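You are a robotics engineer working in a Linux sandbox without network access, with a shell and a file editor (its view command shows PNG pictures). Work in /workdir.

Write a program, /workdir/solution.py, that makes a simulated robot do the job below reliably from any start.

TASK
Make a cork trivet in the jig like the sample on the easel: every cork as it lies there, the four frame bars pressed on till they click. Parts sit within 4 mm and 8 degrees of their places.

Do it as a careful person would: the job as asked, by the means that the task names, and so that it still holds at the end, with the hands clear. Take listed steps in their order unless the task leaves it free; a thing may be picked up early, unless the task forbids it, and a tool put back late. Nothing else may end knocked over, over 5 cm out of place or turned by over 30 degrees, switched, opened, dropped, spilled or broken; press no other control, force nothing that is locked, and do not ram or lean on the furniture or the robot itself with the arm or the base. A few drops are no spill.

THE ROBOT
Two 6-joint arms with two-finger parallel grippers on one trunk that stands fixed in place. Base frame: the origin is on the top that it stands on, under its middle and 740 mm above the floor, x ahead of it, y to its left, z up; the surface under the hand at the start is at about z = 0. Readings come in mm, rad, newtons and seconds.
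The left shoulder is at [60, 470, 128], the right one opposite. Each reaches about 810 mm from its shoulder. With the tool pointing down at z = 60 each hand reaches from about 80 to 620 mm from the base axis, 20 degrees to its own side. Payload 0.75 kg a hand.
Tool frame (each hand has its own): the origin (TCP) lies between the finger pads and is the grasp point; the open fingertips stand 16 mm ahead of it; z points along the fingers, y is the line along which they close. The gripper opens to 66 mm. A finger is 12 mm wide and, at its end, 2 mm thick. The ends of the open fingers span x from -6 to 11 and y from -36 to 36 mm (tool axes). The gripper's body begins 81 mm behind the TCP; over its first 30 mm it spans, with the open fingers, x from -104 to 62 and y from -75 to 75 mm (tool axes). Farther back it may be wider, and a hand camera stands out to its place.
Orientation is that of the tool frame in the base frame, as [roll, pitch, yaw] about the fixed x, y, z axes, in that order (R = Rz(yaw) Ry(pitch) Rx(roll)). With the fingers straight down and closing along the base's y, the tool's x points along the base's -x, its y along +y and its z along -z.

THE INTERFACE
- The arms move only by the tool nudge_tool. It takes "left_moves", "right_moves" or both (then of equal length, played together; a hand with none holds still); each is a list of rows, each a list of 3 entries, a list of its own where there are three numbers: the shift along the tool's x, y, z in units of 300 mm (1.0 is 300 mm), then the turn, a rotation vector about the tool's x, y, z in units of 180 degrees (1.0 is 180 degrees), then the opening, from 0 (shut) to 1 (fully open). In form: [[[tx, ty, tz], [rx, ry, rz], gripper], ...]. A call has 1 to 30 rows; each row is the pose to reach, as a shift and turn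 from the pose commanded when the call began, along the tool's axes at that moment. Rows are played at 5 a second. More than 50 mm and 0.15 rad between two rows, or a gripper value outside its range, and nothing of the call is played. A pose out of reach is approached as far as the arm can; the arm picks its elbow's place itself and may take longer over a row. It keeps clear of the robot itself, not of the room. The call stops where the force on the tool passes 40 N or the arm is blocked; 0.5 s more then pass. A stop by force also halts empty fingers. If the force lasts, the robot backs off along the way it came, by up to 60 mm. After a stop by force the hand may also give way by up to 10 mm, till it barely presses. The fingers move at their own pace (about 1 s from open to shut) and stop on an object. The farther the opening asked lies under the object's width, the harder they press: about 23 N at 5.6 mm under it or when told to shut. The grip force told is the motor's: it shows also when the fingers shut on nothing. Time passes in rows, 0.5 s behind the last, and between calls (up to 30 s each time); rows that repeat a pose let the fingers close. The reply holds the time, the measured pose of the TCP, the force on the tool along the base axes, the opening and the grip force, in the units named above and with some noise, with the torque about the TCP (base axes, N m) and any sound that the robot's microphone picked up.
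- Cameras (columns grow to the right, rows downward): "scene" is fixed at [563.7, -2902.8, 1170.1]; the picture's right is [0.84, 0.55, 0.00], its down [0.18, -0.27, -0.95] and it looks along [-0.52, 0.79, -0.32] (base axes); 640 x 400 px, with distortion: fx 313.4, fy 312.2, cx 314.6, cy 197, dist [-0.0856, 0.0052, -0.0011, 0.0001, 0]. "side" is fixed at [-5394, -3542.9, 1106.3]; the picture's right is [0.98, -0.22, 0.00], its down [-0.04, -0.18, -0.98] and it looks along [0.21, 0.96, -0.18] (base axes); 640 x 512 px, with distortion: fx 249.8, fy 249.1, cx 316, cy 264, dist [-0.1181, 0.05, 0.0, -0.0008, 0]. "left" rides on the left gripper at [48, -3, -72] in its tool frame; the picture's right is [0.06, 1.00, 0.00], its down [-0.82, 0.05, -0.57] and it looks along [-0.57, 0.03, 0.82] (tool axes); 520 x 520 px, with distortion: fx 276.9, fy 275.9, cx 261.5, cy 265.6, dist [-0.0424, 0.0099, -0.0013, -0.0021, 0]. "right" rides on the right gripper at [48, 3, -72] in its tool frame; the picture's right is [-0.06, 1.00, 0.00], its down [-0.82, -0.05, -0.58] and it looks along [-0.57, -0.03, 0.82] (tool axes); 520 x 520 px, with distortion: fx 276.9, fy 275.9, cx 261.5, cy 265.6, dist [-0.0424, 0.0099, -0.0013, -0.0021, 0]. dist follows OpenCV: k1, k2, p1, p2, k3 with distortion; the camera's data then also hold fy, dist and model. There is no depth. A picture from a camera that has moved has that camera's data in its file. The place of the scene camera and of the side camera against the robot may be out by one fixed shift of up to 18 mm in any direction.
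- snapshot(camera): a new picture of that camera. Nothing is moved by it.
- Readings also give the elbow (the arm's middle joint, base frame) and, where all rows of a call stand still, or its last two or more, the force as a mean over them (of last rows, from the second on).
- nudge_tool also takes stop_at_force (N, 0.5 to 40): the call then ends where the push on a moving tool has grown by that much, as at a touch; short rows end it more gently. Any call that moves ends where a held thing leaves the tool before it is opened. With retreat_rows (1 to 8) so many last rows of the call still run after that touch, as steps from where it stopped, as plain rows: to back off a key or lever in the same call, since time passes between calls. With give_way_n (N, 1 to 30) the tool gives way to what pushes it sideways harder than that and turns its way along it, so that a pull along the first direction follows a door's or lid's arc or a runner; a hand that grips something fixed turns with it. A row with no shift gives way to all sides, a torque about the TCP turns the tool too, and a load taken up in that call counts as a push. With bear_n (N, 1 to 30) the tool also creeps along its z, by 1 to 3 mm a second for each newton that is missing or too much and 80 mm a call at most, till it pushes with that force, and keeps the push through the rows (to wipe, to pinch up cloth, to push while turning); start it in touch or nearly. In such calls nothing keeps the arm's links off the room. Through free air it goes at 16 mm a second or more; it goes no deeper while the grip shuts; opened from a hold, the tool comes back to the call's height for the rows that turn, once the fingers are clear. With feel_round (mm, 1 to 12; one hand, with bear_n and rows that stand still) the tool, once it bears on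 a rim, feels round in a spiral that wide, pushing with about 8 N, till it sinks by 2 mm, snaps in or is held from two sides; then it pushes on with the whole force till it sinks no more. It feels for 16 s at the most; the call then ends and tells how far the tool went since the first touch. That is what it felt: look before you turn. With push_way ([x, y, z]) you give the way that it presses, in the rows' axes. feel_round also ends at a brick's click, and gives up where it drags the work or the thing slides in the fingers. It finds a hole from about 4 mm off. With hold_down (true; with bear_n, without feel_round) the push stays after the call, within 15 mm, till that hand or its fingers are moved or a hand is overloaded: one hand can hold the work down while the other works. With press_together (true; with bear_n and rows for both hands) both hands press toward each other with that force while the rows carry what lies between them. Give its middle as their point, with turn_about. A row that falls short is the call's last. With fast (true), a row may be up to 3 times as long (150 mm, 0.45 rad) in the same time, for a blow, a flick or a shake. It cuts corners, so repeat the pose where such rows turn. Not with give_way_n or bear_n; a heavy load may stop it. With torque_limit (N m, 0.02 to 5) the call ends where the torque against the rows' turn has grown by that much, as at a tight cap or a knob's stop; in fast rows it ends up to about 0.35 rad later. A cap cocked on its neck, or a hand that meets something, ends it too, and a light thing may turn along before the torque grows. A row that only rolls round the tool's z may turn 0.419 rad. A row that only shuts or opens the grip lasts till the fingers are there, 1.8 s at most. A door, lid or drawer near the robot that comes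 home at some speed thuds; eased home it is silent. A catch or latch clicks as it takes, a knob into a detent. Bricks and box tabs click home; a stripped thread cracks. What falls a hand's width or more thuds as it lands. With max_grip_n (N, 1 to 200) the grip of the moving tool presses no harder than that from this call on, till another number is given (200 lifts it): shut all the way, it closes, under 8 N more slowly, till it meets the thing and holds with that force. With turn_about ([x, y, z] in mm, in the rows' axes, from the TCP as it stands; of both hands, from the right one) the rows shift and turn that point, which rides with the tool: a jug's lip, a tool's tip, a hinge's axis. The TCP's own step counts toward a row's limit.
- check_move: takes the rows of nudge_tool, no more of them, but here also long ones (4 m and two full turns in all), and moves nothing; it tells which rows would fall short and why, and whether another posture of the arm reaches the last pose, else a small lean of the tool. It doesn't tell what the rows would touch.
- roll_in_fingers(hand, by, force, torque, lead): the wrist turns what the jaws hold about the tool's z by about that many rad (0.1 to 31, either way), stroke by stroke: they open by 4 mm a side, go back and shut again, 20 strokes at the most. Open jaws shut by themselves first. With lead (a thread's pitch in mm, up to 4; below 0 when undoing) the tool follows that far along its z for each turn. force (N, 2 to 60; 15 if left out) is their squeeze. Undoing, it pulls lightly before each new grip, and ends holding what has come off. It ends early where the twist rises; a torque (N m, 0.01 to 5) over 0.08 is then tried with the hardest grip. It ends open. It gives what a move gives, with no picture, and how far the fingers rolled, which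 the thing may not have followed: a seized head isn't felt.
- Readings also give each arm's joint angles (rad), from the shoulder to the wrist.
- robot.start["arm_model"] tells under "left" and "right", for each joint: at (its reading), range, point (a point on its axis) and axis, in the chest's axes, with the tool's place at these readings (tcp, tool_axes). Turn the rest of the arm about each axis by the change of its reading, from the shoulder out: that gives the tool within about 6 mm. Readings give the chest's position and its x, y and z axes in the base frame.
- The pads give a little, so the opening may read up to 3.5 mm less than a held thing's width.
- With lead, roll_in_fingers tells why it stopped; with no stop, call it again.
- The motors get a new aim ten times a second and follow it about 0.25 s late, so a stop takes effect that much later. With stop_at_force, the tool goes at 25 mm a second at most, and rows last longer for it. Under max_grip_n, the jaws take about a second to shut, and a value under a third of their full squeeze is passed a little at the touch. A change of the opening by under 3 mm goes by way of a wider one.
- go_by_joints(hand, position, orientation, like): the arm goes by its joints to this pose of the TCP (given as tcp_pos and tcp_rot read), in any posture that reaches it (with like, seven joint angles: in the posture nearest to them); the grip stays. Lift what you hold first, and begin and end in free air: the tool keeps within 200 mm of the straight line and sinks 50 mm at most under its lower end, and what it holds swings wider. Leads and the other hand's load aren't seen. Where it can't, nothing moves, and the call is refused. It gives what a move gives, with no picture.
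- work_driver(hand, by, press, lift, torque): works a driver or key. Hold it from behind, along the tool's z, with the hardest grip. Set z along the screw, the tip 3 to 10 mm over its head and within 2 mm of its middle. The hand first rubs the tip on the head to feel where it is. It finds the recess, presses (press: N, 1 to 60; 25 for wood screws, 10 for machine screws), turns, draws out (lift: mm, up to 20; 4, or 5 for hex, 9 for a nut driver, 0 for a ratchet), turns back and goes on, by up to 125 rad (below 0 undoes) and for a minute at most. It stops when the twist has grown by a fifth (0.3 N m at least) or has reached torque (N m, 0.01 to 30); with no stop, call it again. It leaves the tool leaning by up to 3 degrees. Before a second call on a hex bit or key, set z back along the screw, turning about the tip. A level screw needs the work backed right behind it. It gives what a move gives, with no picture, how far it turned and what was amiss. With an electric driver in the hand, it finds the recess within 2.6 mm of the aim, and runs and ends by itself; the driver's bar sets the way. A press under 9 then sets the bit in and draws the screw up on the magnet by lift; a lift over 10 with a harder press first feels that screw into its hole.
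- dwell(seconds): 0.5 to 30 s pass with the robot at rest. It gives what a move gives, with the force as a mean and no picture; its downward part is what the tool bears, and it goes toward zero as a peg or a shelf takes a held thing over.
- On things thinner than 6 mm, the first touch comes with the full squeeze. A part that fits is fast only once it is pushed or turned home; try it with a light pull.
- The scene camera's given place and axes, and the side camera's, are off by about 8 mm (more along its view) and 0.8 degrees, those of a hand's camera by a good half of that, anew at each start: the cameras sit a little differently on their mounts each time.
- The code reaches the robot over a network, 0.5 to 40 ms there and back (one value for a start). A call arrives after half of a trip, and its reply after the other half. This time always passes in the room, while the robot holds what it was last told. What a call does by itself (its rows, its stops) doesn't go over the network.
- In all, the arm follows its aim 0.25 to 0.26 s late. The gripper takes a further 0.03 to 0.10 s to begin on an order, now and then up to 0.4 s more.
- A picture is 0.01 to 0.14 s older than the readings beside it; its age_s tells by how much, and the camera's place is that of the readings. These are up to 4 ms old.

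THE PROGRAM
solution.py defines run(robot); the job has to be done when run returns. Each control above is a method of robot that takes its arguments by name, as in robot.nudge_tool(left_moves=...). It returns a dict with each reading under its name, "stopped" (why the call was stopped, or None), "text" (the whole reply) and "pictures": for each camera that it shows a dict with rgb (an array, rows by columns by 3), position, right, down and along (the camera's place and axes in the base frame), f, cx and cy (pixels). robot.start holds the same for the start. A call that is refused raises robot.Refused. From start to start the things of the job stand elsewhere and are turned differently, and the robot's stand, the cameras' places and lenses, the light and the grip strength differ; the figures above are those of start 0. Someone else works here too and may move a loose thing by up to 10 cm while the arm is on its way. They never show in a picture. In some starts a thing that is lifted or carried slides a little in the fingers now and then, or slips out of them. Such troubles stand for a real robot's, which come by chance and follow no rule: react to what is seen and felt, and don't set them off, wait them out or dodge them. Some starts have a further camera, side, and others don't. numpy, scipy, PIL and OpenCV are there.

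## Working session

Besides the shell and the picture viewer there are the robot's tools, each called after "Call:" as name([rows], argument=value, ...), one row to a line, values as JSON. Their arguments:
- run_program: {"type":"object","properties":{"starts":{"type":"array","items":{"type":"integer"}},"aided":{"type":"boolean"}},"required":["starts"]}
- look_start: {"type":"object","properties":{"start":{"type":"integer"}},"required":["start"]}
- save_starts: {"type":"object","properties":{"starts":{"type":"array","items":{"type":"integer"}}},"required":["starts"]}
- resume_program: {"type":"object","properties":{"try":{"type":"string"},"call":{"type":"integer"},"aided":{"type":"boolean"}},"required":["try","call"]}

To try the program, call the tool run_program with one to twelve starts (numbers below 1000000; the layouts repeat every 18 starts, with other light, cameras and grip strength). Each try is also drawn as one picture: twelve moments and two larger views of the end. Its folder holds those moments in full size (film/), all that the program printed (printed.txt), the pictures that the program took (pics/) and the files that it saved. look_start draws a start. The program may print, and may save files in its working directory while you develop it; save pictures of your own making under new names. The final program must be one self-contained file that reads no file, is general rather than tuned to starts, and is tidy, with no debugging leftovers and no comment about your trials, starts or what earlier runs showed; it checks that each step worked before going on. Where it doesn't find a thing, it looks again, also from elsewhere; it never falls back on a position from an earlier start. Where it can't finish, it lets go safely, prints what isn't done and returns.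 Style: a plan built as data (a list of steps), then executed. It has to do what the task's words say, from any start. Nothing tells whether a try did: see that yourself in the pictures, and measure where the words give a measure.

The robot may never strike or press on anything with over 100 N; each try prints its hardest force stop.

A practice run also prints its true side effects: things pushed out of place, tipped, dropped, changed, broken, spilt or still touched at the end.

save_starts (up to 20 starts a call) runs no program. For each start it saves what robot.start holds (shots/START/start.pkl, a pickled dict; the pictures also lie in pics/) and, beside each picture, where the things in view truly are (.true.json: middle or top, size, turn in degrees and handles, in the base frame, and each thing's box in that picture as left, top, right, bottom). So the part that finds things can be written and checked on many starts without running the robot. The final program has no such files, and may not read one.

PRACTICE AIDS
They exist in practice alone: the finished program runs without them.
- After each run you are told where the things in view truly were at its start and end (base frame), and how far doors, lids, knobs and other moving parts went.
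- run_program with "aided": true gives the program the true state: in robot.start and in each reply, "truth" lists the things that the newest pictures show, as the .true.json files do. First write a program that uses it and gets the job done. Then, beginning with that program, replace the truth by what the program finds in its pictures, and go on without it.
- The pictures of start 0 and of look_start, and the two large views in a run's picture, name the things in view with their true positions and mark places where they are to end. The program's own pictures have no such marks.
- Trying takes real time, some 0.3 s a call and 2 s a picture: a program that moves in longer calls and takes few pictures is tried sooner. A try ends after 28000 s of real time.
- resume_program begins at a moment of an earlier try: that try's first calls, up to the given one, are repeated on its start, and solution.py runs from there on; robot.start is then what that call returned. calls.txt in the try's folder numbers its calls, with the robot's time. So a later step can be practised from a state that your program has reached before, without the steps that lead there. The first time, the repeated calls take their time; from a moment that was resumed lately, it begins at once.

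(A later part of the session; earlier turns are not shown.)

```bash
cd /workdir; ls; wc -l src/*; cat build.py
```

```text
a1.py
a2.py
a3.py
a4.py
a5.py
a6.py
a7.py
a8.py
a9.py
build.py
cols.py
core.py
d1.py
d2.py
d3.py
d3_body.py
d4.py
devlib.py
e1.py
e2.py
e3.py
e4.py
e5.py
e6.py
kin.py
leads.py
mkstate.py
montage.py
off2.py
offline.py
ortho.py
pics
poses12.pkl
poses6.pkl
poses8.pkl
q1.py
q2.py
q3.py
q4.py
q5.py
q6.py
q7.py
q8.py
recs.py
runs
scenes.pkl
shots
solution.py
src
src_old
start0
state_blob.py
t1.py
t2.py
t3.py
t4.py
t5.py
t6.py
v
vis0.py
   28 src/dev.py
   80 src/p1_geometry.py
  216 src/p2_arm.py
  188 src/p3_pictures.py
  159 src/p4_board.py
  116 src/p5_room.py
  207 src/p6_search.py
  133 src/p7_closeups.py
  114 src/p8_plans.py
  193 src/p9_job.py
 1434 total
import sys,glob
parts=sorted(glob.glob('/workdir/src/p*.py'))
txt=''.join(open(p).read() for p in parts)
if len(sys.argv)>1 and sys.argv[1]=='final':
    txt=''.join(l for l in txt.splitlines(True) if not l.rstrip().endswith('# dev'))
else:
    open('/workdir/core.py','w').write(txt+'\ndef LOG(*a,**k): pass\ndef NOTE(*a,**k): pass\n')
    txt+='\nmain_run=globals().get("run")\n'+open('/workdir/src/dev.py').read()
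    txt+='\n'+(open(sys.argv[1]).read() if len(sys.argv)>1 else 'def dev_main(robot): main_run(robot)\n')
open('/workdir/solution.py','w').write(txt.rstrip()+'\n')
```

```bash
cd /workdir; cat src/p0*.py src/p1*.py src/p2*.py
```

```text
"""Make a cork trivet in the jig like the sample on the easel.

Each arm first calibrates itself by looking at the board and at its own fingers. The hand
cameras then find the parts and read the sample, a plan is drawn up as a list of steps, and
each step is carried out and checked by sight. Lengths are in mm and angles in rad; poses
are 4 x 4 matrices.
"""
import itertools
from contextlib import suppress
from dataclasses import dataclass, field
from functools import cached_property, partial

import cv2
import numpy as np
from scipy.optimize import least_squares, minimize
from scipy.spatial.transform import Rotation


class Trouble(Exception):
    """Something did not go as it should."""


# ---------------------------------------------------------------------------- geometry

def shift(x=0.0, y=0.0, z=0.0):
    pose = np.eye(4)
    pose[:3, 3] = x, y, z
    return pose


def turn(x=0.0, y=0.0, z=0.0):
    pose = np.eye(4)
    pose[:3, :3] = cv2.Rodrigues(np.array([x, y, z], float))[0]
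    return pose


def planar(x, y, yaw, z=0.0):
    return shift(x, y, z) @ turn(z=yaw)


def from_twist(v):
    return shift(*v[:3]) @ turn(*v[3:])


def to_twist(pose):
    return np.r_[pose[:3, 3], Rotation.from_matrix(pose[:3, :3]).as_rotvec()]


def inverse(pose):
    result = np.eye(4)
    result[:3, :3] = pose[:3, :3].T
    result[:3, 3] = -pose[:3, :3].T @ pose[:3, 3]
    return result


def apply(pose, points):
    return np.asarray(points, float) @ pose[:3, :3].T + pose[:3, 3]


def yaw_of(pose):
    return np.arctan2(pose[1, 0], pose[0, 0])


def wrap(angle, period=2 * np.pi):
    return (angle + period / 2) % period - period / 2


def norm(v, axis=-1):
    return np.linalg.norm(v, axis=axis)


def unit(v):
    v = np.asarray(v, float)
    return v / np.maximum(norm(v), 1e-9)[..., None]


def grid(*axes):
    return np.stack(np.meshgrid(*axes, indexing="ij"), -1).astype(float)


# ---------------------------------------------------------------------------- the arms

UPPER_ARM, ELBOW_BEND, FOREARM, HAND = 305.9, 0.1974, 300.0, 199.3
JOINT_LOW = np.array([-2.9, -1.7, 0.68, -1.4, 0.25, -2.95])   # the elbow keeps off full stretch
JOINT_HIGH = np.array([2.9, 1.17, 2.9, 1.4, 2.14, 2.95])
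LONGEST_REACH, FULL_OPENING = 586.0, 66.0
TIPS = shift(3.4, 0, 16)                # the point between the fingertips, in the tool frame
DOWN = turn(y=np.pi)                    # fingers down, closing along y
CAMERA_MOUNT = {
    "left": shift(47.5, -3, -71.5) @ turn(-0.4901, -0.4613, 1.4603),
    "right": shift(47.5, 3, -71.7) @ turn(-0.4693, -0.4978, 1.5750),
}
# Expected size of an arm's errors: six joint zeros, the sag of three joints, the camera mount.
ERROR_SIZE = np.r_[0.04, 0.03, 0.03, 0.07, 0.05, 0.08, [0.004] * 3, [4.0] * 3, [0.008] * 3]
SHOULDER_BAND_SLOPE = np.array([-57e-6, 30e-6])     # sag and friction grow with each mm of reach


class Arm:
    """One arm: its geometry, its errors as calibrated, and the friction in its joints.

    Joint angles q are as the motors read them. Poses are the true ones, of the fingertips.
    """

    def __init__(self, robot, side):
        self.robot, self.side = robot, side
        self.shoulder = np.add(robot.start["chest position"],
                               robot.start["arm_model"][side]["point"][1])
        self.outward = np.sign(self.shoulder[1])
        self.errors = np.zeros(len(ERROR_SIZE))
        self.reading = robot.start
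        self.grip = 1.0
        self.load = None                # the part held, with its pose in the fingertips' frame
        self.clicks = 0
        self.table_colours = []
        # To move, a joint needs its command to lead it by band[0] +- band[1].
        self.band = np.array([[0, -19, -7, 0, 0, 0], [2.4, 17, 7.5, 1.5, 3.5, 3.5]]).T / 1000
        self.band_spread = np.einsum("j,ab->jab", np.array([1, 4, 3, 2, 2, 2]) ** 2 / 1e6, np.eye(2))
        self.command = self.forward(self.q + self.lead(self.q, 0))
        self.in_step = False

    def forward(self, q):
        """The tool frame at these joint angles."""
        return (shift(*self.shoulder) @ turn(z=q[0]) @ turn(y=q[1] + ELBOW_BEND)
                @ shift(z=UPPER_ARM) @ turn(y=q[2] - ELBOW_BEND) @ shift(z=FOREARM)
                @ turn(z=q[3]) @ turn(y=q[4]) @ turn(z=q[5]) @ shift(z=HAND))

    @staticmethod
    def bend(reach, height):
        """Shoulder and elbow angles that put the wrist there."""
        cosine = (reach ** 2 + height ** 2 - UPPER_ARM ** 2 - FOREARM ** 2) / (2 * UPPER_ARM * FOREARM)
        elbow = np.arccos(np.clip(cosine, -1, 1))
        inner = np.arctan2(FOREARM * np.sin(elbow), UPPER_ARM + FOREARM * np.cos(elbow))
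        return np.arctan2(reach, height) - inner - ELBOW_BEND, elbow + ELBOW_BEND

    def backward(self, tool):
        """The joint angles for this tool frame."""
        wrist = tool[:3, 3] - HAND * tool[:3, 2] - self.shoulder
        waist = np.arctan2(wrist[1], wrist[0])
        shoulder, elbow = self.bend(norm(wrist[:2]), wrist[2])
        m = (turn(z=waist) @ turn(y=shoulder + elbow)).T[:3, :3] @ tool[:3, :3]
        return np.array([waist, shoulder, elbow, np.arctan2(m[1, 2], m[0, 2]),
                         np.arccos(np.clip(m[2, 2], -1, 1)), np.arctan2(m[2, 1], -m[2, 0])])

    @staticmethod
    def joint_error(q, errors):
        upper, fore, hand = np.sin([q[1] + ELBOW_BEND, q[1] + q[2], q[1] + q[2] + q[4]])
        sag = errors[6:9] * [2 * upper + fore, fore + 0.3 * hand, hand]
        return errors[:6] + [0, sag[0], sag[1], 0, sag[2], 0]

    def mount(self, errors=None):
        errors = self.errors if errors is None else errors
        return CAMERA_MOUNT[self.side] @ from_twist(errors[9:])

    def camera_at(self, q, errors=None):
        errors = self.errors if errors is None else errors
        return self.forward(q + self.joint_error(q, errors)) @ self.mount(errors)

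    def pose_at(self, q):
        return self.forward(q + self.joint_error(q, self.errors)) @ TIPS

    def joints_for(self, pose):
        true = self.backward(pose @ inverse(TIPS))
        return true - self.joint_error(true - self.errors[:6], self.errors)

    @property
    def q(self):
        tool = shift(*self.reading[self.side + "_tcp_pos"])
        tool[:3, :3] = Rotation.from_euler("xyz", self.reading[self.side + "_tcp_rot"]).as_matrix()
        return self.backward(tool)

    @property
    def pose(self):
        return self.pose_at(self.q)

    @property
    def opening(self):
        return self.reading[self.side + "_opening"]

    def send(self, commands):
        """Plays commanded tool frames; it is trouble if the arm stops or falls short."""
        rows, last = [], self.command
        for command in commands:
            step = to_twist(inverse(last) @ command)
            count = int(max(norm(step[:3]) / 48, norm(step[3:]) / 0.145)) + 1
            rows += [last @ from_twist(step * (k + 1) / count) for k in range(count)]
            last = command
        while rows:
            steps = np.array([to_twist(inverse(self.command) @ row) for row in rows[:30]])
            count = int(np.argmax(np.r_[norm(steps[:, 3:]) > 2.9, True]))
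            moves = [[(s[:3] / 300).tolist(), (s[3:] / np.pi).tolist(), float(self.grip)]
                     for s in steps[:count]]
            self.reading = self.robot.nudge_tool(**{self.side + "_moves": moves})
            self.command, rows = rows[count - 1], rows[count:]
            self.clicks += any(sound in str(self.reading.get("heard")) for sound in ("snap", "click"))
            faults = [why for name, why in self.reading.items() if name == "stopped" or "out of reach" in name]
            if any(faults):
                self.command, self.in_step = self.forward(self.q), False
                raise Trouble(f"the {self.side} arm fell short: {next(filter(None, faults))}")

    def get_in_step(self):
        """Sets the robot's commanded pose to a known one. Only for free air."""
        if not self.in_step:
            angles = Rotation.from_matrix(self.command[:3, :3]).as_euler("xyz")
            with suppress(self.robot.Refused):
                self.reading = self.robot.go_by_joints(
                    hand=self.side, position=self.command[:3, 3].tolist(),
                    orientation=angles.tolist(), like=self.reading[self.side + "_joint angles"])
                self.in_step = not self.reading["stopped"]

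    def lead(self, q, way):
        """How far each joint's command must lead it against weight and friction."""
        band = self.band.copy()
        band[1] += SHOULDER_BAND_SLOPE * (self.spread(q)[1] - 400)
        return band[:, 0] + way * band[:, 1]

    def follow(self, path, learn=True):
        """Moves through joint angles, each joint led by as much as it needs."""
        start = self.q
        commands, behind, way = [], start, np.zeros(6)
        for q in path:
            moving = np.abs(q - behind) > 0.0008
            way, behind = np.where(moving, np.sign(q - behind), way), np.where(moving, q, behind)
            commands.append(self.forward(q + self.lead(q, way)))
        self.send(commands)
        if learn:
            self.learn_friction(way, norm(path[-1] - start), len(path))

    def learn_friction(self, way, travel, rows):
        """A Kalman update of each joint's band from the lead at which it came to rest."""
        surprise = self.backward(self.command) - self.q - self.lead(self.q, way)
        drift = np.array([0.7, 1.5, 1.5, 1.5, 1.5, 1.5]) ** 2 / 1e6 * (0.05 + min(4 * travel, 2.0))
        noise = np.array([1.6, 3.5, 4, 2.5, 4, 3]) ** 2 / 1e6 * (1 + (10 * travel / rows) ** 2)
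        for j in range(6):
            spread = self.band_spread[j] + np.diag([drift[j], drift[j] / 8])
            if way[j]:
                h = np.array([1.0, way[j]])
                gain = spread @ h / (h @ spread @ h + noise[j])
                self.band[j] += gain * np.clip(surprise[j], -0.012, 0.012)
                spread -= np.outer(gain, h @ spread)
            self.band_spread[j] = spread
        self.band[:, 1] = np.clip(self.band[:, 1], 0.0005, [0.006, 0.03, 0.012, 0.006, 0.008, 0.008])

    def line(self, goal, step):
        """Joint angles along the straight way from here to a pose."""
        here = self.pose
        move = to_twist(inverse(here) @ goal)
        count = int(max(norm(move[:3]) / step, norm(move[3:]) / 0.08)) + 1
        return [np.clip(self.joints_for(here @ from_twist(move * (k + 1) / count)), JOINT_LOW - 0.08, JOINT_HIGH + 0.03)
                for k in range(count)]

    def slide(self, goal, step=8.0, learn=True):
        self.follow(self.line(goal, step), learn)

    def settle(self, goal, tolerance, step=8.0):
        """Slides to a pose and nudges the hand until it rests this near to it; tells how near it got."""
        for attempt in range(7):
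            path = self.line(goal, 3.0 if attempt else step)
            self.follow(path + path[-1:])
            miss = norm((self.pose - goal)[:3, 3] * [1, 1, 0.4])
            LOG("    settle", attempt, (self.pose - goal)[:3, 3])  # dev
            if miss < tolerance * (1 + 0.1 * attempt) or (attempt and miss > 6):
                break
        return miss

    @staticmethod
    def spread(q):
        """A posture as waist angle, the wrist's reach and height, and the hand's three angles."""
        reach = UPPER_ARM * np.sin(q[1] + ELBOW_BEND) + FOREARM * np.sin(q[1] + q[2])
        height = UPPER_ARM * np.cos(q[1] + ELBOW_BEND) + FOREARM * np.cos(q[1] + q[2])
        return np.array([q[0], reach, height, q[3], q[1] + q[2] + q[4], q[5]])

    def gather(self, waist, reach, height, roll, pitch, spin):
        shoulder, elbow = self.bend(reach, height)
        q = np.array([waist, shoulder, elbow, roll, pitch - shoulder - elbow, spin])
        return np.clip(q, JOINT_LOW - 0.08, JOINT_HIGH + 0.03)

    def drawn_in(self, q, reach, rise):
        """This posture with the wrist raised, and no farther out than reach."""
        posture = self.spread(q) + [0, 0, rise, 0, 0, 0]
        posture[1] = min(posture[1], reach, np.sqrt(max(LONGEST_REACH ** 2 - posture[2] ** 2, 0)))
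        return self.gather(*posture)

    def sweep(self, start, end, step=32.0):
        """Joint angles along an arc round the shoulder, with the wrist's height changing evenly."""
        a, b = self.spread(start), self.spread(end)
        change = b - a
        far = norm(change * [max(a[1], b[1]), 1, 1, HAND, HAND, 0])
        count = int(max(far / step, (abs(change[5] - change[0]) + norm(change[3:5])) / 0.13)) + 1
        return [self.gather(*(a + change * (k + 1) / count)) for k in range(count)]

    def set_opening(self, opening):
        self.grip = float(np.clip(opening / FULL_OPENING, 0, 1))
        rows = int(abs(opening - self.opening) / 13) + 2
        self.send([self.command] * rows)

cat: 'src/p0*.py': No such file or directory
```

```bash
cd /workdir; cat src/p3*.py src/p4*.py src/p5*.py
```

```text
# ---------------------------------------------------------------------------- pictures

TABLE_COLOUR = np.array([0.635, 1.0, 0.935])


def finger_corners(opening):
    """For each finger, two corners of its tip and the edges that run up from them (tool frame)."""
    return [(*apply(TIPS, [[5, s * (0.505 * opening + 1.9), 0], [-5, s * 0.505 * opening, 0]]),
             np.array([0.2, s * 0.43, -1]), np.array([-0.36, s * 0.1, -1])) for s in (-1, 1)]


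class Picture:
    """A picture from a hand camera, with the true pose of that camera."""

    def __init__(self, arm):
        data = arm.robot.snapshot(camera=arm.side)["pictures"][arm.side]
        self.arm, self.opening = arm, arm.opening
        self.rgb = cv2.GaussianBlur(data["rgb"].astype(np.float32), (0, 0), 0.5)
        self.balance()
        self.focal = np.array([data["f"], data.get("fy", data["f"])])
        self.middle = np.array([data["cx"], data["cy"]])
        self.distortion = np.array(data.get("dist", np.zeros(5)), float)
        read = shift(*data["position"])
        axes = np.array([data["right"], data["down"], data["along"]]).T
        read[:3, :3] = Rotation.from_matrix(axes).as_matrix()
        self.q = arm.backward(read @ inverse(CAMERA_MOUNT[arm.side]))
        self.measured_pose = None

    def balance(self):
        """Evens out the camera's colour cast and notes its exposure, both by the table's colour."""
        pixels = self.rgb[::6, ::6].reshape(-1, 3)
        red, green, blue = pixels.T
        table = pixels[(green > 1.25 * red) & (blue > 0.8 * green) & (green > 70)]
        if len(table) > 800:
            self.arm.table_colours.append(np.median(table, axis=0))
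        seen = np.array(self.arm.table_colours or [150 * TABLE_COLOUR])
        self.rgb *= TABLE_COLOUR / np.median(seen / seen[:, 1:2], axis=0)
        self.brightness = seen[-1, 1]

    @cached_property
    def colours(self):
        """Where each colour shows, and where the picture shows anything but the black robot."""
        red, green, blue = np.moveaxis(self.rgb + 1, -1, 0)
        g, b = green / red, blue / green
        paleness = g + 0.1 * np.log(green / self.brightness)
        robot = (self.rgb.max(-1) < 95) & (np.ptp(self.rgb, axis=-1) < 6 + 0.15 * green)
        masks = dict(
            table=(g > 1.2) & (b > 0.78), wall=(g > 1.1) & (b < 0.78), warm=g < 1.1,
            red=(g < 0.62) & (b > 0.92), brown=(g > 0.45) & (paleness < 0.65) & (b > 0.48) & (b < 0.9),
            pale=(paleness > 0.65) & (g < 1.12) & (b > 0.47) & (b < 0.74 + 0.004 * np.maximum(green - 215, 0)),
            gold=(g > 0.55) & (g < 1.08) & (b < 0.47),
            white=(g > 0.85) & (g < 1.1) & (b > 0.8) & (green > 110))
        colours = {name: (mask & ~robot).astype(np.float32) for name, mask in masks.items()}
        colours["cork"] = colours["pale"] + colours["red"]
        robot = np.maximum(cv2.erode(robot.astype(np.float32), np.ones((5, 5))), self.fingers)
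        colours["seen"] = 1 - cv2.dilate(robot, np.ones((9, 9)))
        return colours

    @cached_property
    def fingers(self):
        """A mask of the two wedges that the fingers take up."""
        mask = np.zeros(self.rgb.shape[:2], np.float32)
        for near, far, outer, inner in finger_corners(self.opening):
            a, b, c, d = self.pixels(apply(inverse(self.arm.mount()), [near + 30 * outer, near, far, far + 30 * inner]))
            corners = [b + 900 * unit(a - b), b, c, c + 900 * unit(d - c)]
            cv2.fillConvexPoly(mask, np.array(corners, np.int32), 1)
        return mask

    @property
    def pose(self):
        return self.arm.camera_at(self.q) if self.measured_pose is None else self.measured_pose

    def pixels(self, points):
        """Where points of the camera's frame show; far outside if they are not before it."""
        depth = np.maximum(points[..., 2], 1e-3)
        x, y = points[..., 0] / depth, points[..., 1] / depth
        k1, k2, p1, p2, k3 = self.distortion
        r2 = np.minimum(x * x + y * y, 3.0)
        scale = 1 + r2 * (k1 + r2 * (k2 + r2 * k3))
        bent = np.stack([x * scale + 2 * p1 * x * y + p2 * (r2 + 2 * x * x),
                         y * scale + 2 * p2 * x * y + p1 * (r2 + 2 * y * y)], -1)
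        return np.where(r2[..., None] < 3.0, bent * self.focal + self.middle, -1000.0)

    def project(self, points):
        return self.pixels(apply(inverse(self.pose), points))

    def on_level(self, pixels, z):
        """The points at height z that these pixels show."""
        matrix = np.array([[self.focal[0], 0, self.middle[0]], [0, self.focal[1], self.middle[1]], [0, 0, 1]])
        flat = cv2.undistortPoints(np.reshape(pixels, (-1, 1, 2)).astype(float), matrix, self.distortion)
        pose = self.pose
        rays = np.c_[flat[:, 0], np.ones(len(flat))] @ pose[:3, :3].T
        return pose[:3, 3] + rays * ((z - pose[2, 3]) / np.minimum(rays[:, 2], -1e-3))[:, None]


def sample(image, pixels, outside=0.0):
    """The image's values at an array of pixels of any shape."""
    flat = np.reshape(pixels, (-1, 2)).astype(np.float32)
    padded = np.resize(flat, (len(flat) // 1024 + 1, 1024, 2))
    values = cv2.remap(image, padded, None, cv2.INTER_LINEAR, borderValue=(outside,) * 4)
    return values.reshape((-1,) + image.shape[2:])[:len(flat)].reshape(pixels.shape[:-1] + image.shape[2:])


def edge(start, end, outward, kind=0, spacing=3.0):
    """Rows of point, tangent, outward direction and kind along a straight edge."""
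    start, end = np.array(start, float), np.array(end, float)
    count = max(2, int(norm(end - start) / spacing))
    points = start + (np.arange(count)[:, None] + 0.5) / count * (end - start)
    return np.c_[points, np.tile(np.r_[unit(end - start), outward, kind], (count, 1))]


def moved_edges(pose, edges):
    rotation = pose[:3, :3].T
    return np.c_[apply(pose, edges[:, :3]), edges[:, 3:6] @ rotation, edges[:, 6:9] @ rotation, edges[:, 9]]


@dataclass
class Fit:
    """The pose of a thing in a camera's frame, and how well the picture bears it out."""
    pose: np.ndarray
    information: np.ndarray
    kinds: np.ndarray
    matched: np.ndarray
    visible: np.ndarray

    def count(self, *kinds):
        return int(self.matched[np.isin(self.kinds, kinds)].sum())

    def share(self, *kinds):
        """How much of these edges was found, of what is in view (a third of them at the least)."""
        chosen = np.isin(self.kinds, kinds)
        return self.count(*kinds) / max(self.visible[chosen].sum(), chosen.sum() / 3)


def find_edges(picture, edges, judge, radius, clear):
    """Searches across each model edge (camera frame) for the step in colour that judge likes.

    judge(inside, outside, step, kinds) gives the strength of the step and where it may count;
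    clear is a mask of where the thing is not hidden.
    """
    points = edges[:, :3]
    centre = picture.pixels(points)
    along = unit(picture.pixels(points + 0.1 * edges[:, 3:6]) - centre)
    across = np.c_[-along[:, 1], along[:, 0]]
    across *= np.sign(np.sum((picture.pixels(points + 0.1 * edges[:, 6:9]) - centre) * across, 1))[:, None]
    offsets = np.arange(-radius - 3.5, radius + 3.6, 0.5)
    profile = sample(picture.rgb, centre[:, None] + across[:, None] * offsets[:, None], np.nan)
    inside, outside = profile[:, 1:-11] + 1, profile[:, 11:-1] + 1
    strength, allowed = judge(inside, outside, profile[:, 8:-4] - profile[:, 4:-8], edges[:, 9:])
    strength = np.nan_to_num(strength)
    before, here, after = strength[:, :-2], strength[:, 1:-1], strength[:, 2:]
    offsets = offsets[7:-7]
    score = here * allowed[:, 1:-1] * (here >= before) * (here >= after) * (1 - 0.5 * (offsets / radius) ** 2)
    best = np.arange(len(edges)), score.argmax(1)
    fraction = (before - after)[best] / np.minimum((before - 2 * here + after)[best], -1e-6)
    found = centre + across * (offsets[best[1]] + 0.25 * np.clip(fraction, -1, 1))[:, None]
    visible = sample(clear, centre) > 0.5
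    return found, across, (score[best] > 0) & visible, visible


def fit_edges(picture, guess, outline, judge, doubt, radii, clear=None):
    """Moves a thing from its guessed pose (camera frame) until its outline lies on the picture's.

    outline(eye) gives the edges as seen from a point of the thing's frame; doubt is how far off
    the guess may be, along and about the thing's axes.
    """
    move, clear = np.zeros(6), 1 - picture.fingers if clear is None else clear
    for radius in radii:
        pose = guess @ from_twist(move)
        edges = outline(inverse(pose)[:3, 3])
        found, across, usable, visible = find_edges(picture, moved_edges(pose, edges), judge, radius, clear)

        def misses(v):
            shown = picture.pixels(apply(guess @ from_twist(v), edges[:, :3]))
            return np.sum((shown - found) * across, 1) * usable

        steps = np.diag([1e-2] * 3 + [1e-4] * 3)
        slopes = np.array([(misses(move + s) - misses(move)) / s.sum() for s in steps]).T
        for scale in max(radius / 6, 0.4) * np.array([2, 1.4, 1, 1, 1]):
            miss = misses(move)
            weight = 1 / (scale ** 2 + miss ** 2) / 4
            information = slopes.T @ (slopes * weight[:, None])
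            prior = 1 / np.square(doubt)
            move = move - np.linalg.solve(information + np.diag(prior), slopes.T @ (weight * miss) + prior * move)
    matched = usable & (np.abs(misses(move)) < 1.0)
    return Fit(guess @ from_twist(move), information, edges[:, 9], matched, visible)


# ---------------------------------------------------------------------------- board and fingers

BOARD_HALF, BOARD_TOP, BAR_TOP, JIG_HALF, JIG_TOP, JIG_END = 78.0, 8.0, 24.0, 94.4, 6.0, 49.1
QUARTERS = [turn(z=k * np.pi / 2) for k in range(4)]


def board_outline(eye, bars=(), jig=True):
    """The board's rim (kind 0), or that of the frame bars on it (1), and the jig's corners (2)."""
    edges = []
    for quarter in QUARTERS:
        rim = edge((BOARD_HALF, -76, BOARD_TOP), (BOARD_HALF, 76, BOARD_TOP), (1, 0, 0))
        for bar in bars:
            rim[bar.covers(apply(quarter, rim[:, :3]), 0.5), 2::7] = BAR_TOP, 1
        if eye @ quarter[:3, 0] > BOARD_HALF:           # from outside, the foot of the side shows
            rim[:, 2], rim[:, 9] = np.where(np.abs(rim[:, 1]) < JIG_END, 0, JIG_TOP), 0
        corners = [edge(*ends, 2) for s in (-1, 1) for ends in (
            [(JIG_HALF, s * 50, JIG_TOP), (JIG_HALF, s * 93.5, JIG_TOP), (1, 0, 0)],
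            [(81, s * JIG_END, JIG_TOP), (93.5, s * JIG_END, JIG_TOP), (0, -s, 0)])]
        edges.append(moved_edges(quarter, np.vstack([rim] + corners * jig)))
    return np.vstack(edges)


def judge_board(inside, outside, step, kinds):
    red, green, blue = np.moveaxis(inside, -1, 0)
    wood = ((blue < 0.95 * red) & (green > np.where(kinds, 0.45, 0.68) * red) & (green < 1.08 * red)
            & (outside[..., 2] > 0.7 * outside[..., 0]) & (outside[..., 1] > 0.85 * outside[..., 0]))
    steel = (blue > 0.72 * red) & (green < 1.3 * red) & (outside[..., 1] / outside[..., 0] > 1.2 * green / red)
    change = 2 * step / (inside + outside)
    strength = np.where(kinds < 2, change[..., 2] - change[..., 0], -step[..., 0] / red)
    return strength, np.where(kinds < 2, wood, steel) & (outside[..., 1] > 0.25 * green) & (strength > 0.1)


def finger_outline(opening):
    """Three edges of each finger as its own camera sees them, in the tool frame."""
    edges = []
    for s, (near, far, outer, inner) in zip((-1, 1), finger_corners(opening)):
        edges += [edge(near + 2 * outer, near + 26 * outer, (1, 0, 0.5), 0, 1.5),
                  edge(far + 2 * inner, far + 30 * inner, (0, -s, 0), 1, 1.5),
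                  edge(far + [1, 0, 0], far + [9, 0, 0], (0, -s, 0), 2, 0.7)]
    return np.vstack(edges)


def judge_finger(inside, outside, step, kinds):
    strength = step.max(-1) / (inside.max(-1) + 15)
    return strength, (inside.max(-1) < 75) & (strength > 0.5)


def fit_fingers(picture):
    """The tool frame in the camera's frame, from the outline of the open fingers."""
    edges, mount = finger_outline(picture.opening), picture.arm.mount()
    dark = cv2.GaussianBlur((picture.rgb.max(-1) < 55).astype(np.float32), (0, 0), 1.5)
    steps = np.arange(-12, 12.1, 1.5)
    shifts = grid(steps, steps, steps).reshape(-1, 1, 3)
    contrast = 0
    for s in (-1, 1):
        points = edges[::3, :3] + s * 1.5 * unit(edges[::3, 6:9]) + shifts
        contrast = contrast - s * sample(dark, picture.pixels(apply(inverse(mount), points))).mean(1)
    guess = inverse(mount) @ shift(*shifts[contrast.argmax(), 0])
    return fit_edges(picture, guess, lambda eye: edges, judge_finger, [3] * 3 + [0.01] * 3, (5, 3, 2), np.ones_like(dark))


def search_board(picture, centre, reach):
    """The board's rough pose: a wooden square with the bare table all round it."""
    red, green, blue = np.moveaxis(picture.rgb, -1, 0)
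    wood = (red > blue + 15) & (green > 0.75 * red) & (green < 1.08 * red) & (green > 70)
    table = (green > 1.3 * red) & (green > 50)
    steps = np.arange(-reach - 110, reach + 110.1, 3.0)
    top_view = sample(wood.astype(np.float32) - table,
                      picture.project(grid(centre[0] + steps, centre[1] + steps, [BOARD_TOP])[:, :, 0]))
    best = -np.inf, None
    for yaw in np.radians(np.arange(-45, 45, 5)):
        local = np.abs(apply(turn(z=-yaw), grid(*[np.arange(-36, 37) * 3.0] * 2, [0])[:, :, 0])[..., :2])
        inner, rim = local.max(-1) < BOARD_HALF, (local.max(-1) < 96) & (local.min(-1) < JIG_END)
        pattern = np.where(inner, 1 / inner.sum(), -1.0 * rim / (rim & ~inner).sum()).astype(np.float32)
        score = cv2.matchTemplate(top_view, pattern, cv2.TM_CCORR)
        i, j = np.unravel_index(score.argmax(), score.shape)
        if score[i, j] > best[0]:
            best = score[i, j], planar(centre[0] + steps[i + 36], centre[1] + steps[j + 36], yaw)
    return best


def whitener(information, extra):
    """Scales a pose's miss to standard deviations, with this much doubt added to the fit's."""
    spread = np.linalg.inv(information + np.diag([1e-4] * 3 + [1.0] * 3)) + np.diag(np.square(extra))
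    return np.linalg.cholesky(np.linalg.inv(spread)).T


class Calibration:
    """Estimates the board's pose and both arms' errors from all sightings so far."""

    def __init__(self, arms):
        self.arms, self.board = arms, None
        self.board_sightings, self.finger_sightings = [], []

    def sightings_by(self, arm):
        return sum(seen[0] is arm for seen in self.board_sightings)

    def see_fingers(self, picture):
        fit = fit_fingers(picture)
        good = fit.count(0) >= 20 and fit.count(1) >= 24 and fit.count(2) >= 12
        if good:
            weights = whitener(fit.information, [0.1] * 3 + [0.002] * 3)
            self.finger_sightings.append((picture.arm, fit.pose, weights))
        return good

    def see_board(self, picture):
        """Measures the picture's pose against the empty board and the jig; tells whether that worked."""
        if self.sightings_by(picture.arm) >= 4:
            guess, doubt, radii, needed = self.board, [2, 2, 2, 0.01, 0.01, 0.01], (6, 3, 2), 60
        else:
            centre, reach = ((300, 0), 250) if self.board is None else (self.board[:2, 3], 90)
            score, guess = search_board(picture, centre, reach)
            if score < 0.9:
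                return False
            if self.board is not None:
                guess = guess @ turn(z=np.pi / 2 * np.round(wrap(yaw_of(self.board) - yaw_of(guess)) / (np.pi / 2)))
            doubt, radii, needed = [15, 15, 25, 0.1, 0.1, 0.1], (12, 8, 5, 3, 2), 130
        fit = fit_edges(picture, inverse(picture.pose) @ guess, board_outline, judge_board, doubt, radii)
        LOG("see board", fit.matched.sum(), to_twist(inverse(guess) @ picture.pose @ fit.pose))  # dev
        if fit.matched.sum() < needed:
            return False
        if self.board is None:
            self.board = guess
        self.board_sightings.append((picture.arm, picture.q, fit.pose, whitener(fit.information, [0.25] * 3 + [0.002] * 3)))
        self.update()
        picture.measured_pose = self.board @ inverse(fit.pose)
        return True

    def board_in(self, picture, bars):
        """The board's pose as a close picture shows it: it has some play in the jig."""
        outline = partial(board_outline, bars=bars, jig=False)
        fit = fit_edges(picture, inverse(picture.pose) @ self.board, outline, judge_board,
                        [2, 2, 1.2, 0.006, 0.006, 0.008], (9, 4, 2))
        LOG("  board", fit.count(0), fit.count(1), to_twist(inverse(self.board) @ picture.pose @ fit.pose))  # dev
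        if fit.matched.sum() < 15:
            return self.board
        return picture.pose @ fit.pose

    def update(self):
        """Refits both arms' errors and the board's pose."""
        def unpack(v):
            errors = dict(zip(self.arms, v[:-3].reshape(2, -1) * ERROR_SIZE))
            return errors, planar(v[-3] * 10, v[-2] * 10, v[-1] / 20)

        def misses(v):
            errors, board = unpack(v)
            rows = [weights @ to_twist(inverse(arm.camera_at(q, errors[arm]) @ seen) @ board)
                    for arm, q, seen, weights in self.board_sightings]
            rows += [weights @ to_twist(inverse(arm.mount(errors[arm]) @ seen))
                     for arm, seen, weights in self.finger_sightings]
            return np.concatenate(rows + [v[:-3]])

        start = np.concatenate([arm.errors / ERROR_SIZE for arm in self.arms]
                               + [self.board[:2, 3] / 10, [yaw_of(self.board) * 20]])
        errors, self.board = unpack(least_squares(misses, start, loss="soft_l1", f_scale=3, max_nfev=12).x)
        for arm in self.arms:
            arm.errors = errors[arm]


# ---------------------------------------------------------------------------- getting about

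def box_points(xs, ys, zs):
    return grid(xs, ys, zs).reshape(-1, 3)


# Points on the hand's hull, in the fingertips' frame: fingers, rail, camera, bracket and wrist.
HAND_POINTS = np.vstack([
    box_points([0], [-36, 0, 36], [0]), box_points([-18, 12], [-52, 52], [-40]),
    box_points([-38, 10, 59], [-78, -39, 0, 39, 78], [-76, -127]), box_points([75], [-24, 24], [-92, -127]),
    box_points([-121, -80], [-32, 32], [-97, -161]), box_points([-48, 42], [-45, 45], [-170, -215])])
UPPER_ARM_POINTS = np.vstack([box_points([-12], [-14, 14], [310]), box_points([45, 75], [-42, 42], [300])])
SAMPLE_HEIGHT, SAMPLE_LEAN = 85.0, np.radians(55)
CRUISE_HEIGHT = 50.0                    # over everything that lies on the table
HIGH = 260.0                            # over the easel, too


def hand_pose(point, yaw=0.0, tilt=0.0):
    return shift(*point) @ turn(z=yaw) @ DOWN @ turn(y=tilt)


def leaning(arm, pose, lean, pivot=None):
    """The pose with the wrist leant towards the shoulder, about the fingertips or another point."""
    pivot = pose[:3, 3] if pivot is None else pivot
    x, y = unit(pivot[:2] - arm.shoulder[:2])
    return shift(*pivot) @ turn(lean * y, -lean * x) @ shift(*-pivot) @ pose


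def raised(pose, height):
    return shift(z=height) @ pose


class Room:
    """What the hands must keep off: the easel, the walls and the robot itself."""

    def __init__(self, arms):
        self.arms = arms
        self.easel = None               # its pose on the table, under the sample's middle
        # Walls, by direction and distance. Until seen, they may stand right beside the arms.
        self.walls = [((0, arm.outward), abs(arm.shoulder[1]) + 100) for arm in arms]

    def clearance(self, points):
        x, y, z = points.T
        gaps = [np.hypot(x, y) - 55]
        for arm in self.arms:
            radius = norm(points[:, :2] - arm.shoulder[:2])
            gaps += [np.maximum(radius - 100, z - 20), np.maximum(radius - 60, z - 170)]
        gaps += [distance - points[:, :2] @ way for way, distance in self.walls]
        if self.easel is not None:
            x, y, z = apply(inverse(self.easel), points).T
            face = (z - SAMPLE_HEIGHT) * np.cos(SAMPLE_LEAN) - x * np.sin(SAMPLE_LEAN) - 34
            gaps.append(np.max([face, -72 - x, x - 99, np.abs(y) - 96, z - 197], axis=0))
        return np.min(gaps)

    @staticmethod
    def hull(arm, q):
        """Points on the outside of the arm and its hand."""
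        true = q + arm.joint_error(q, arm.errors)
        upper_arm = shift(*arm.shoulder) @ turn(z=true[0]) @ turn(y=true[1])
        return np.vstack([apply(upper_arm, UPPER_ARM_POINTS), apply(arm.pose_at(q), HAND_POINTS)])

    def room_at(self, arm, pose, margin=0.0):
        """The arm's clearance with its hand at this pose; below zero where it cannot get there."""
        q = arm.joints_for(pose)
        if np.any(q < JOINT_LOW + margin) or np.any(q > JOINT_HIGH - margin):
            return -100.0
        return min(self.clearance(self.hull(arm, q)), self.guard(arm, q))

    @staticmethod
    def guard(arm, q):
        """How far the hand is from where the robot, going by its readings, holds it off the arm's foot."""
        points = apply(arm.forward(q) @ TIPS, HAND_POINTS)
        return np.maximum(norm(points[:, :2] - arm.shoulder[:2]) - 92, points[:, 2] - 180).min()

    def path_clearance(self, arm, path):
        """How near the arm and its load come to anything, the things on the table included."""
        points = [self.hull(arm, q) for q in path]
        if arm.load is not None:
            points += [apply(arm.pose_at(q), arm.load.corners()) for q in path]
        points = np.vstack(points)
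        return min(self.clearance(points), 2 * (points[:, 2].min() - CRUISE_HEIGHT) + 25, *(self.guard(arm, q) for q in path))

    def route(self, arm, goal):
        """The lowest and most direct way to a pose that keeps clear."""
        start, end = arm.q, arm.joints_for(goal)
        wanted = min(25, self.path_clearance(arm, [start]) - 2, self.path_clearance(arm, [end]) - 2)
        best = -np.inf, None
        for rise, reach in [(0, 600), (25, 600), (0, 480), (25, 400), (70, 520), (70, 400), (130, 480),
                            (130, 330), (200, 480), (200, 330)]:
            stops = [start] + [arm.drawn_in(q, reach, rise) for q in (start, end) if reach < 600 or rise] + [end]
            path = [q for a, b in zip(stops, stops[1:]) if norm(a - b) > 1e-3 for q in arm.sweep(a, b)] or [end]
            clearance = self.path_clearance(arm, path)
            if clearance >= wanted:
                return path
            best = max(best, (clearance, path), key=lambda option: option[0])
        if best[0] < min(wanted, 5):
            raise Trouble(f"the {arm.side} arm finds no free way")
        return best[1]

    def travel(self, arm, goal):
        arm.get_in_step()
        path = self.route(arm, goal)
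        arm.follow(path + path[-1:])

    def viewpoint(self, arm, point, distance, yaws, tilt=0.0):
        """A pose within reach from which the point shows above the fingertips."""
        point = np.asarray(point, float)
        for lean in (0, 0.12, -0.12, 0.24, -0.24, 0.36, 0.48, 0.6, 0.72):
            for yaw in yaws:
                pose = hand_pose(point, yaw, tilt) @ shift(0.14 * distance - 32, 0, -distance)
                pose = leaning(arm, pose, lean, point)
                if self.room_at(arm, pose, 0.04) > 25:
                    return pose
        return None
```

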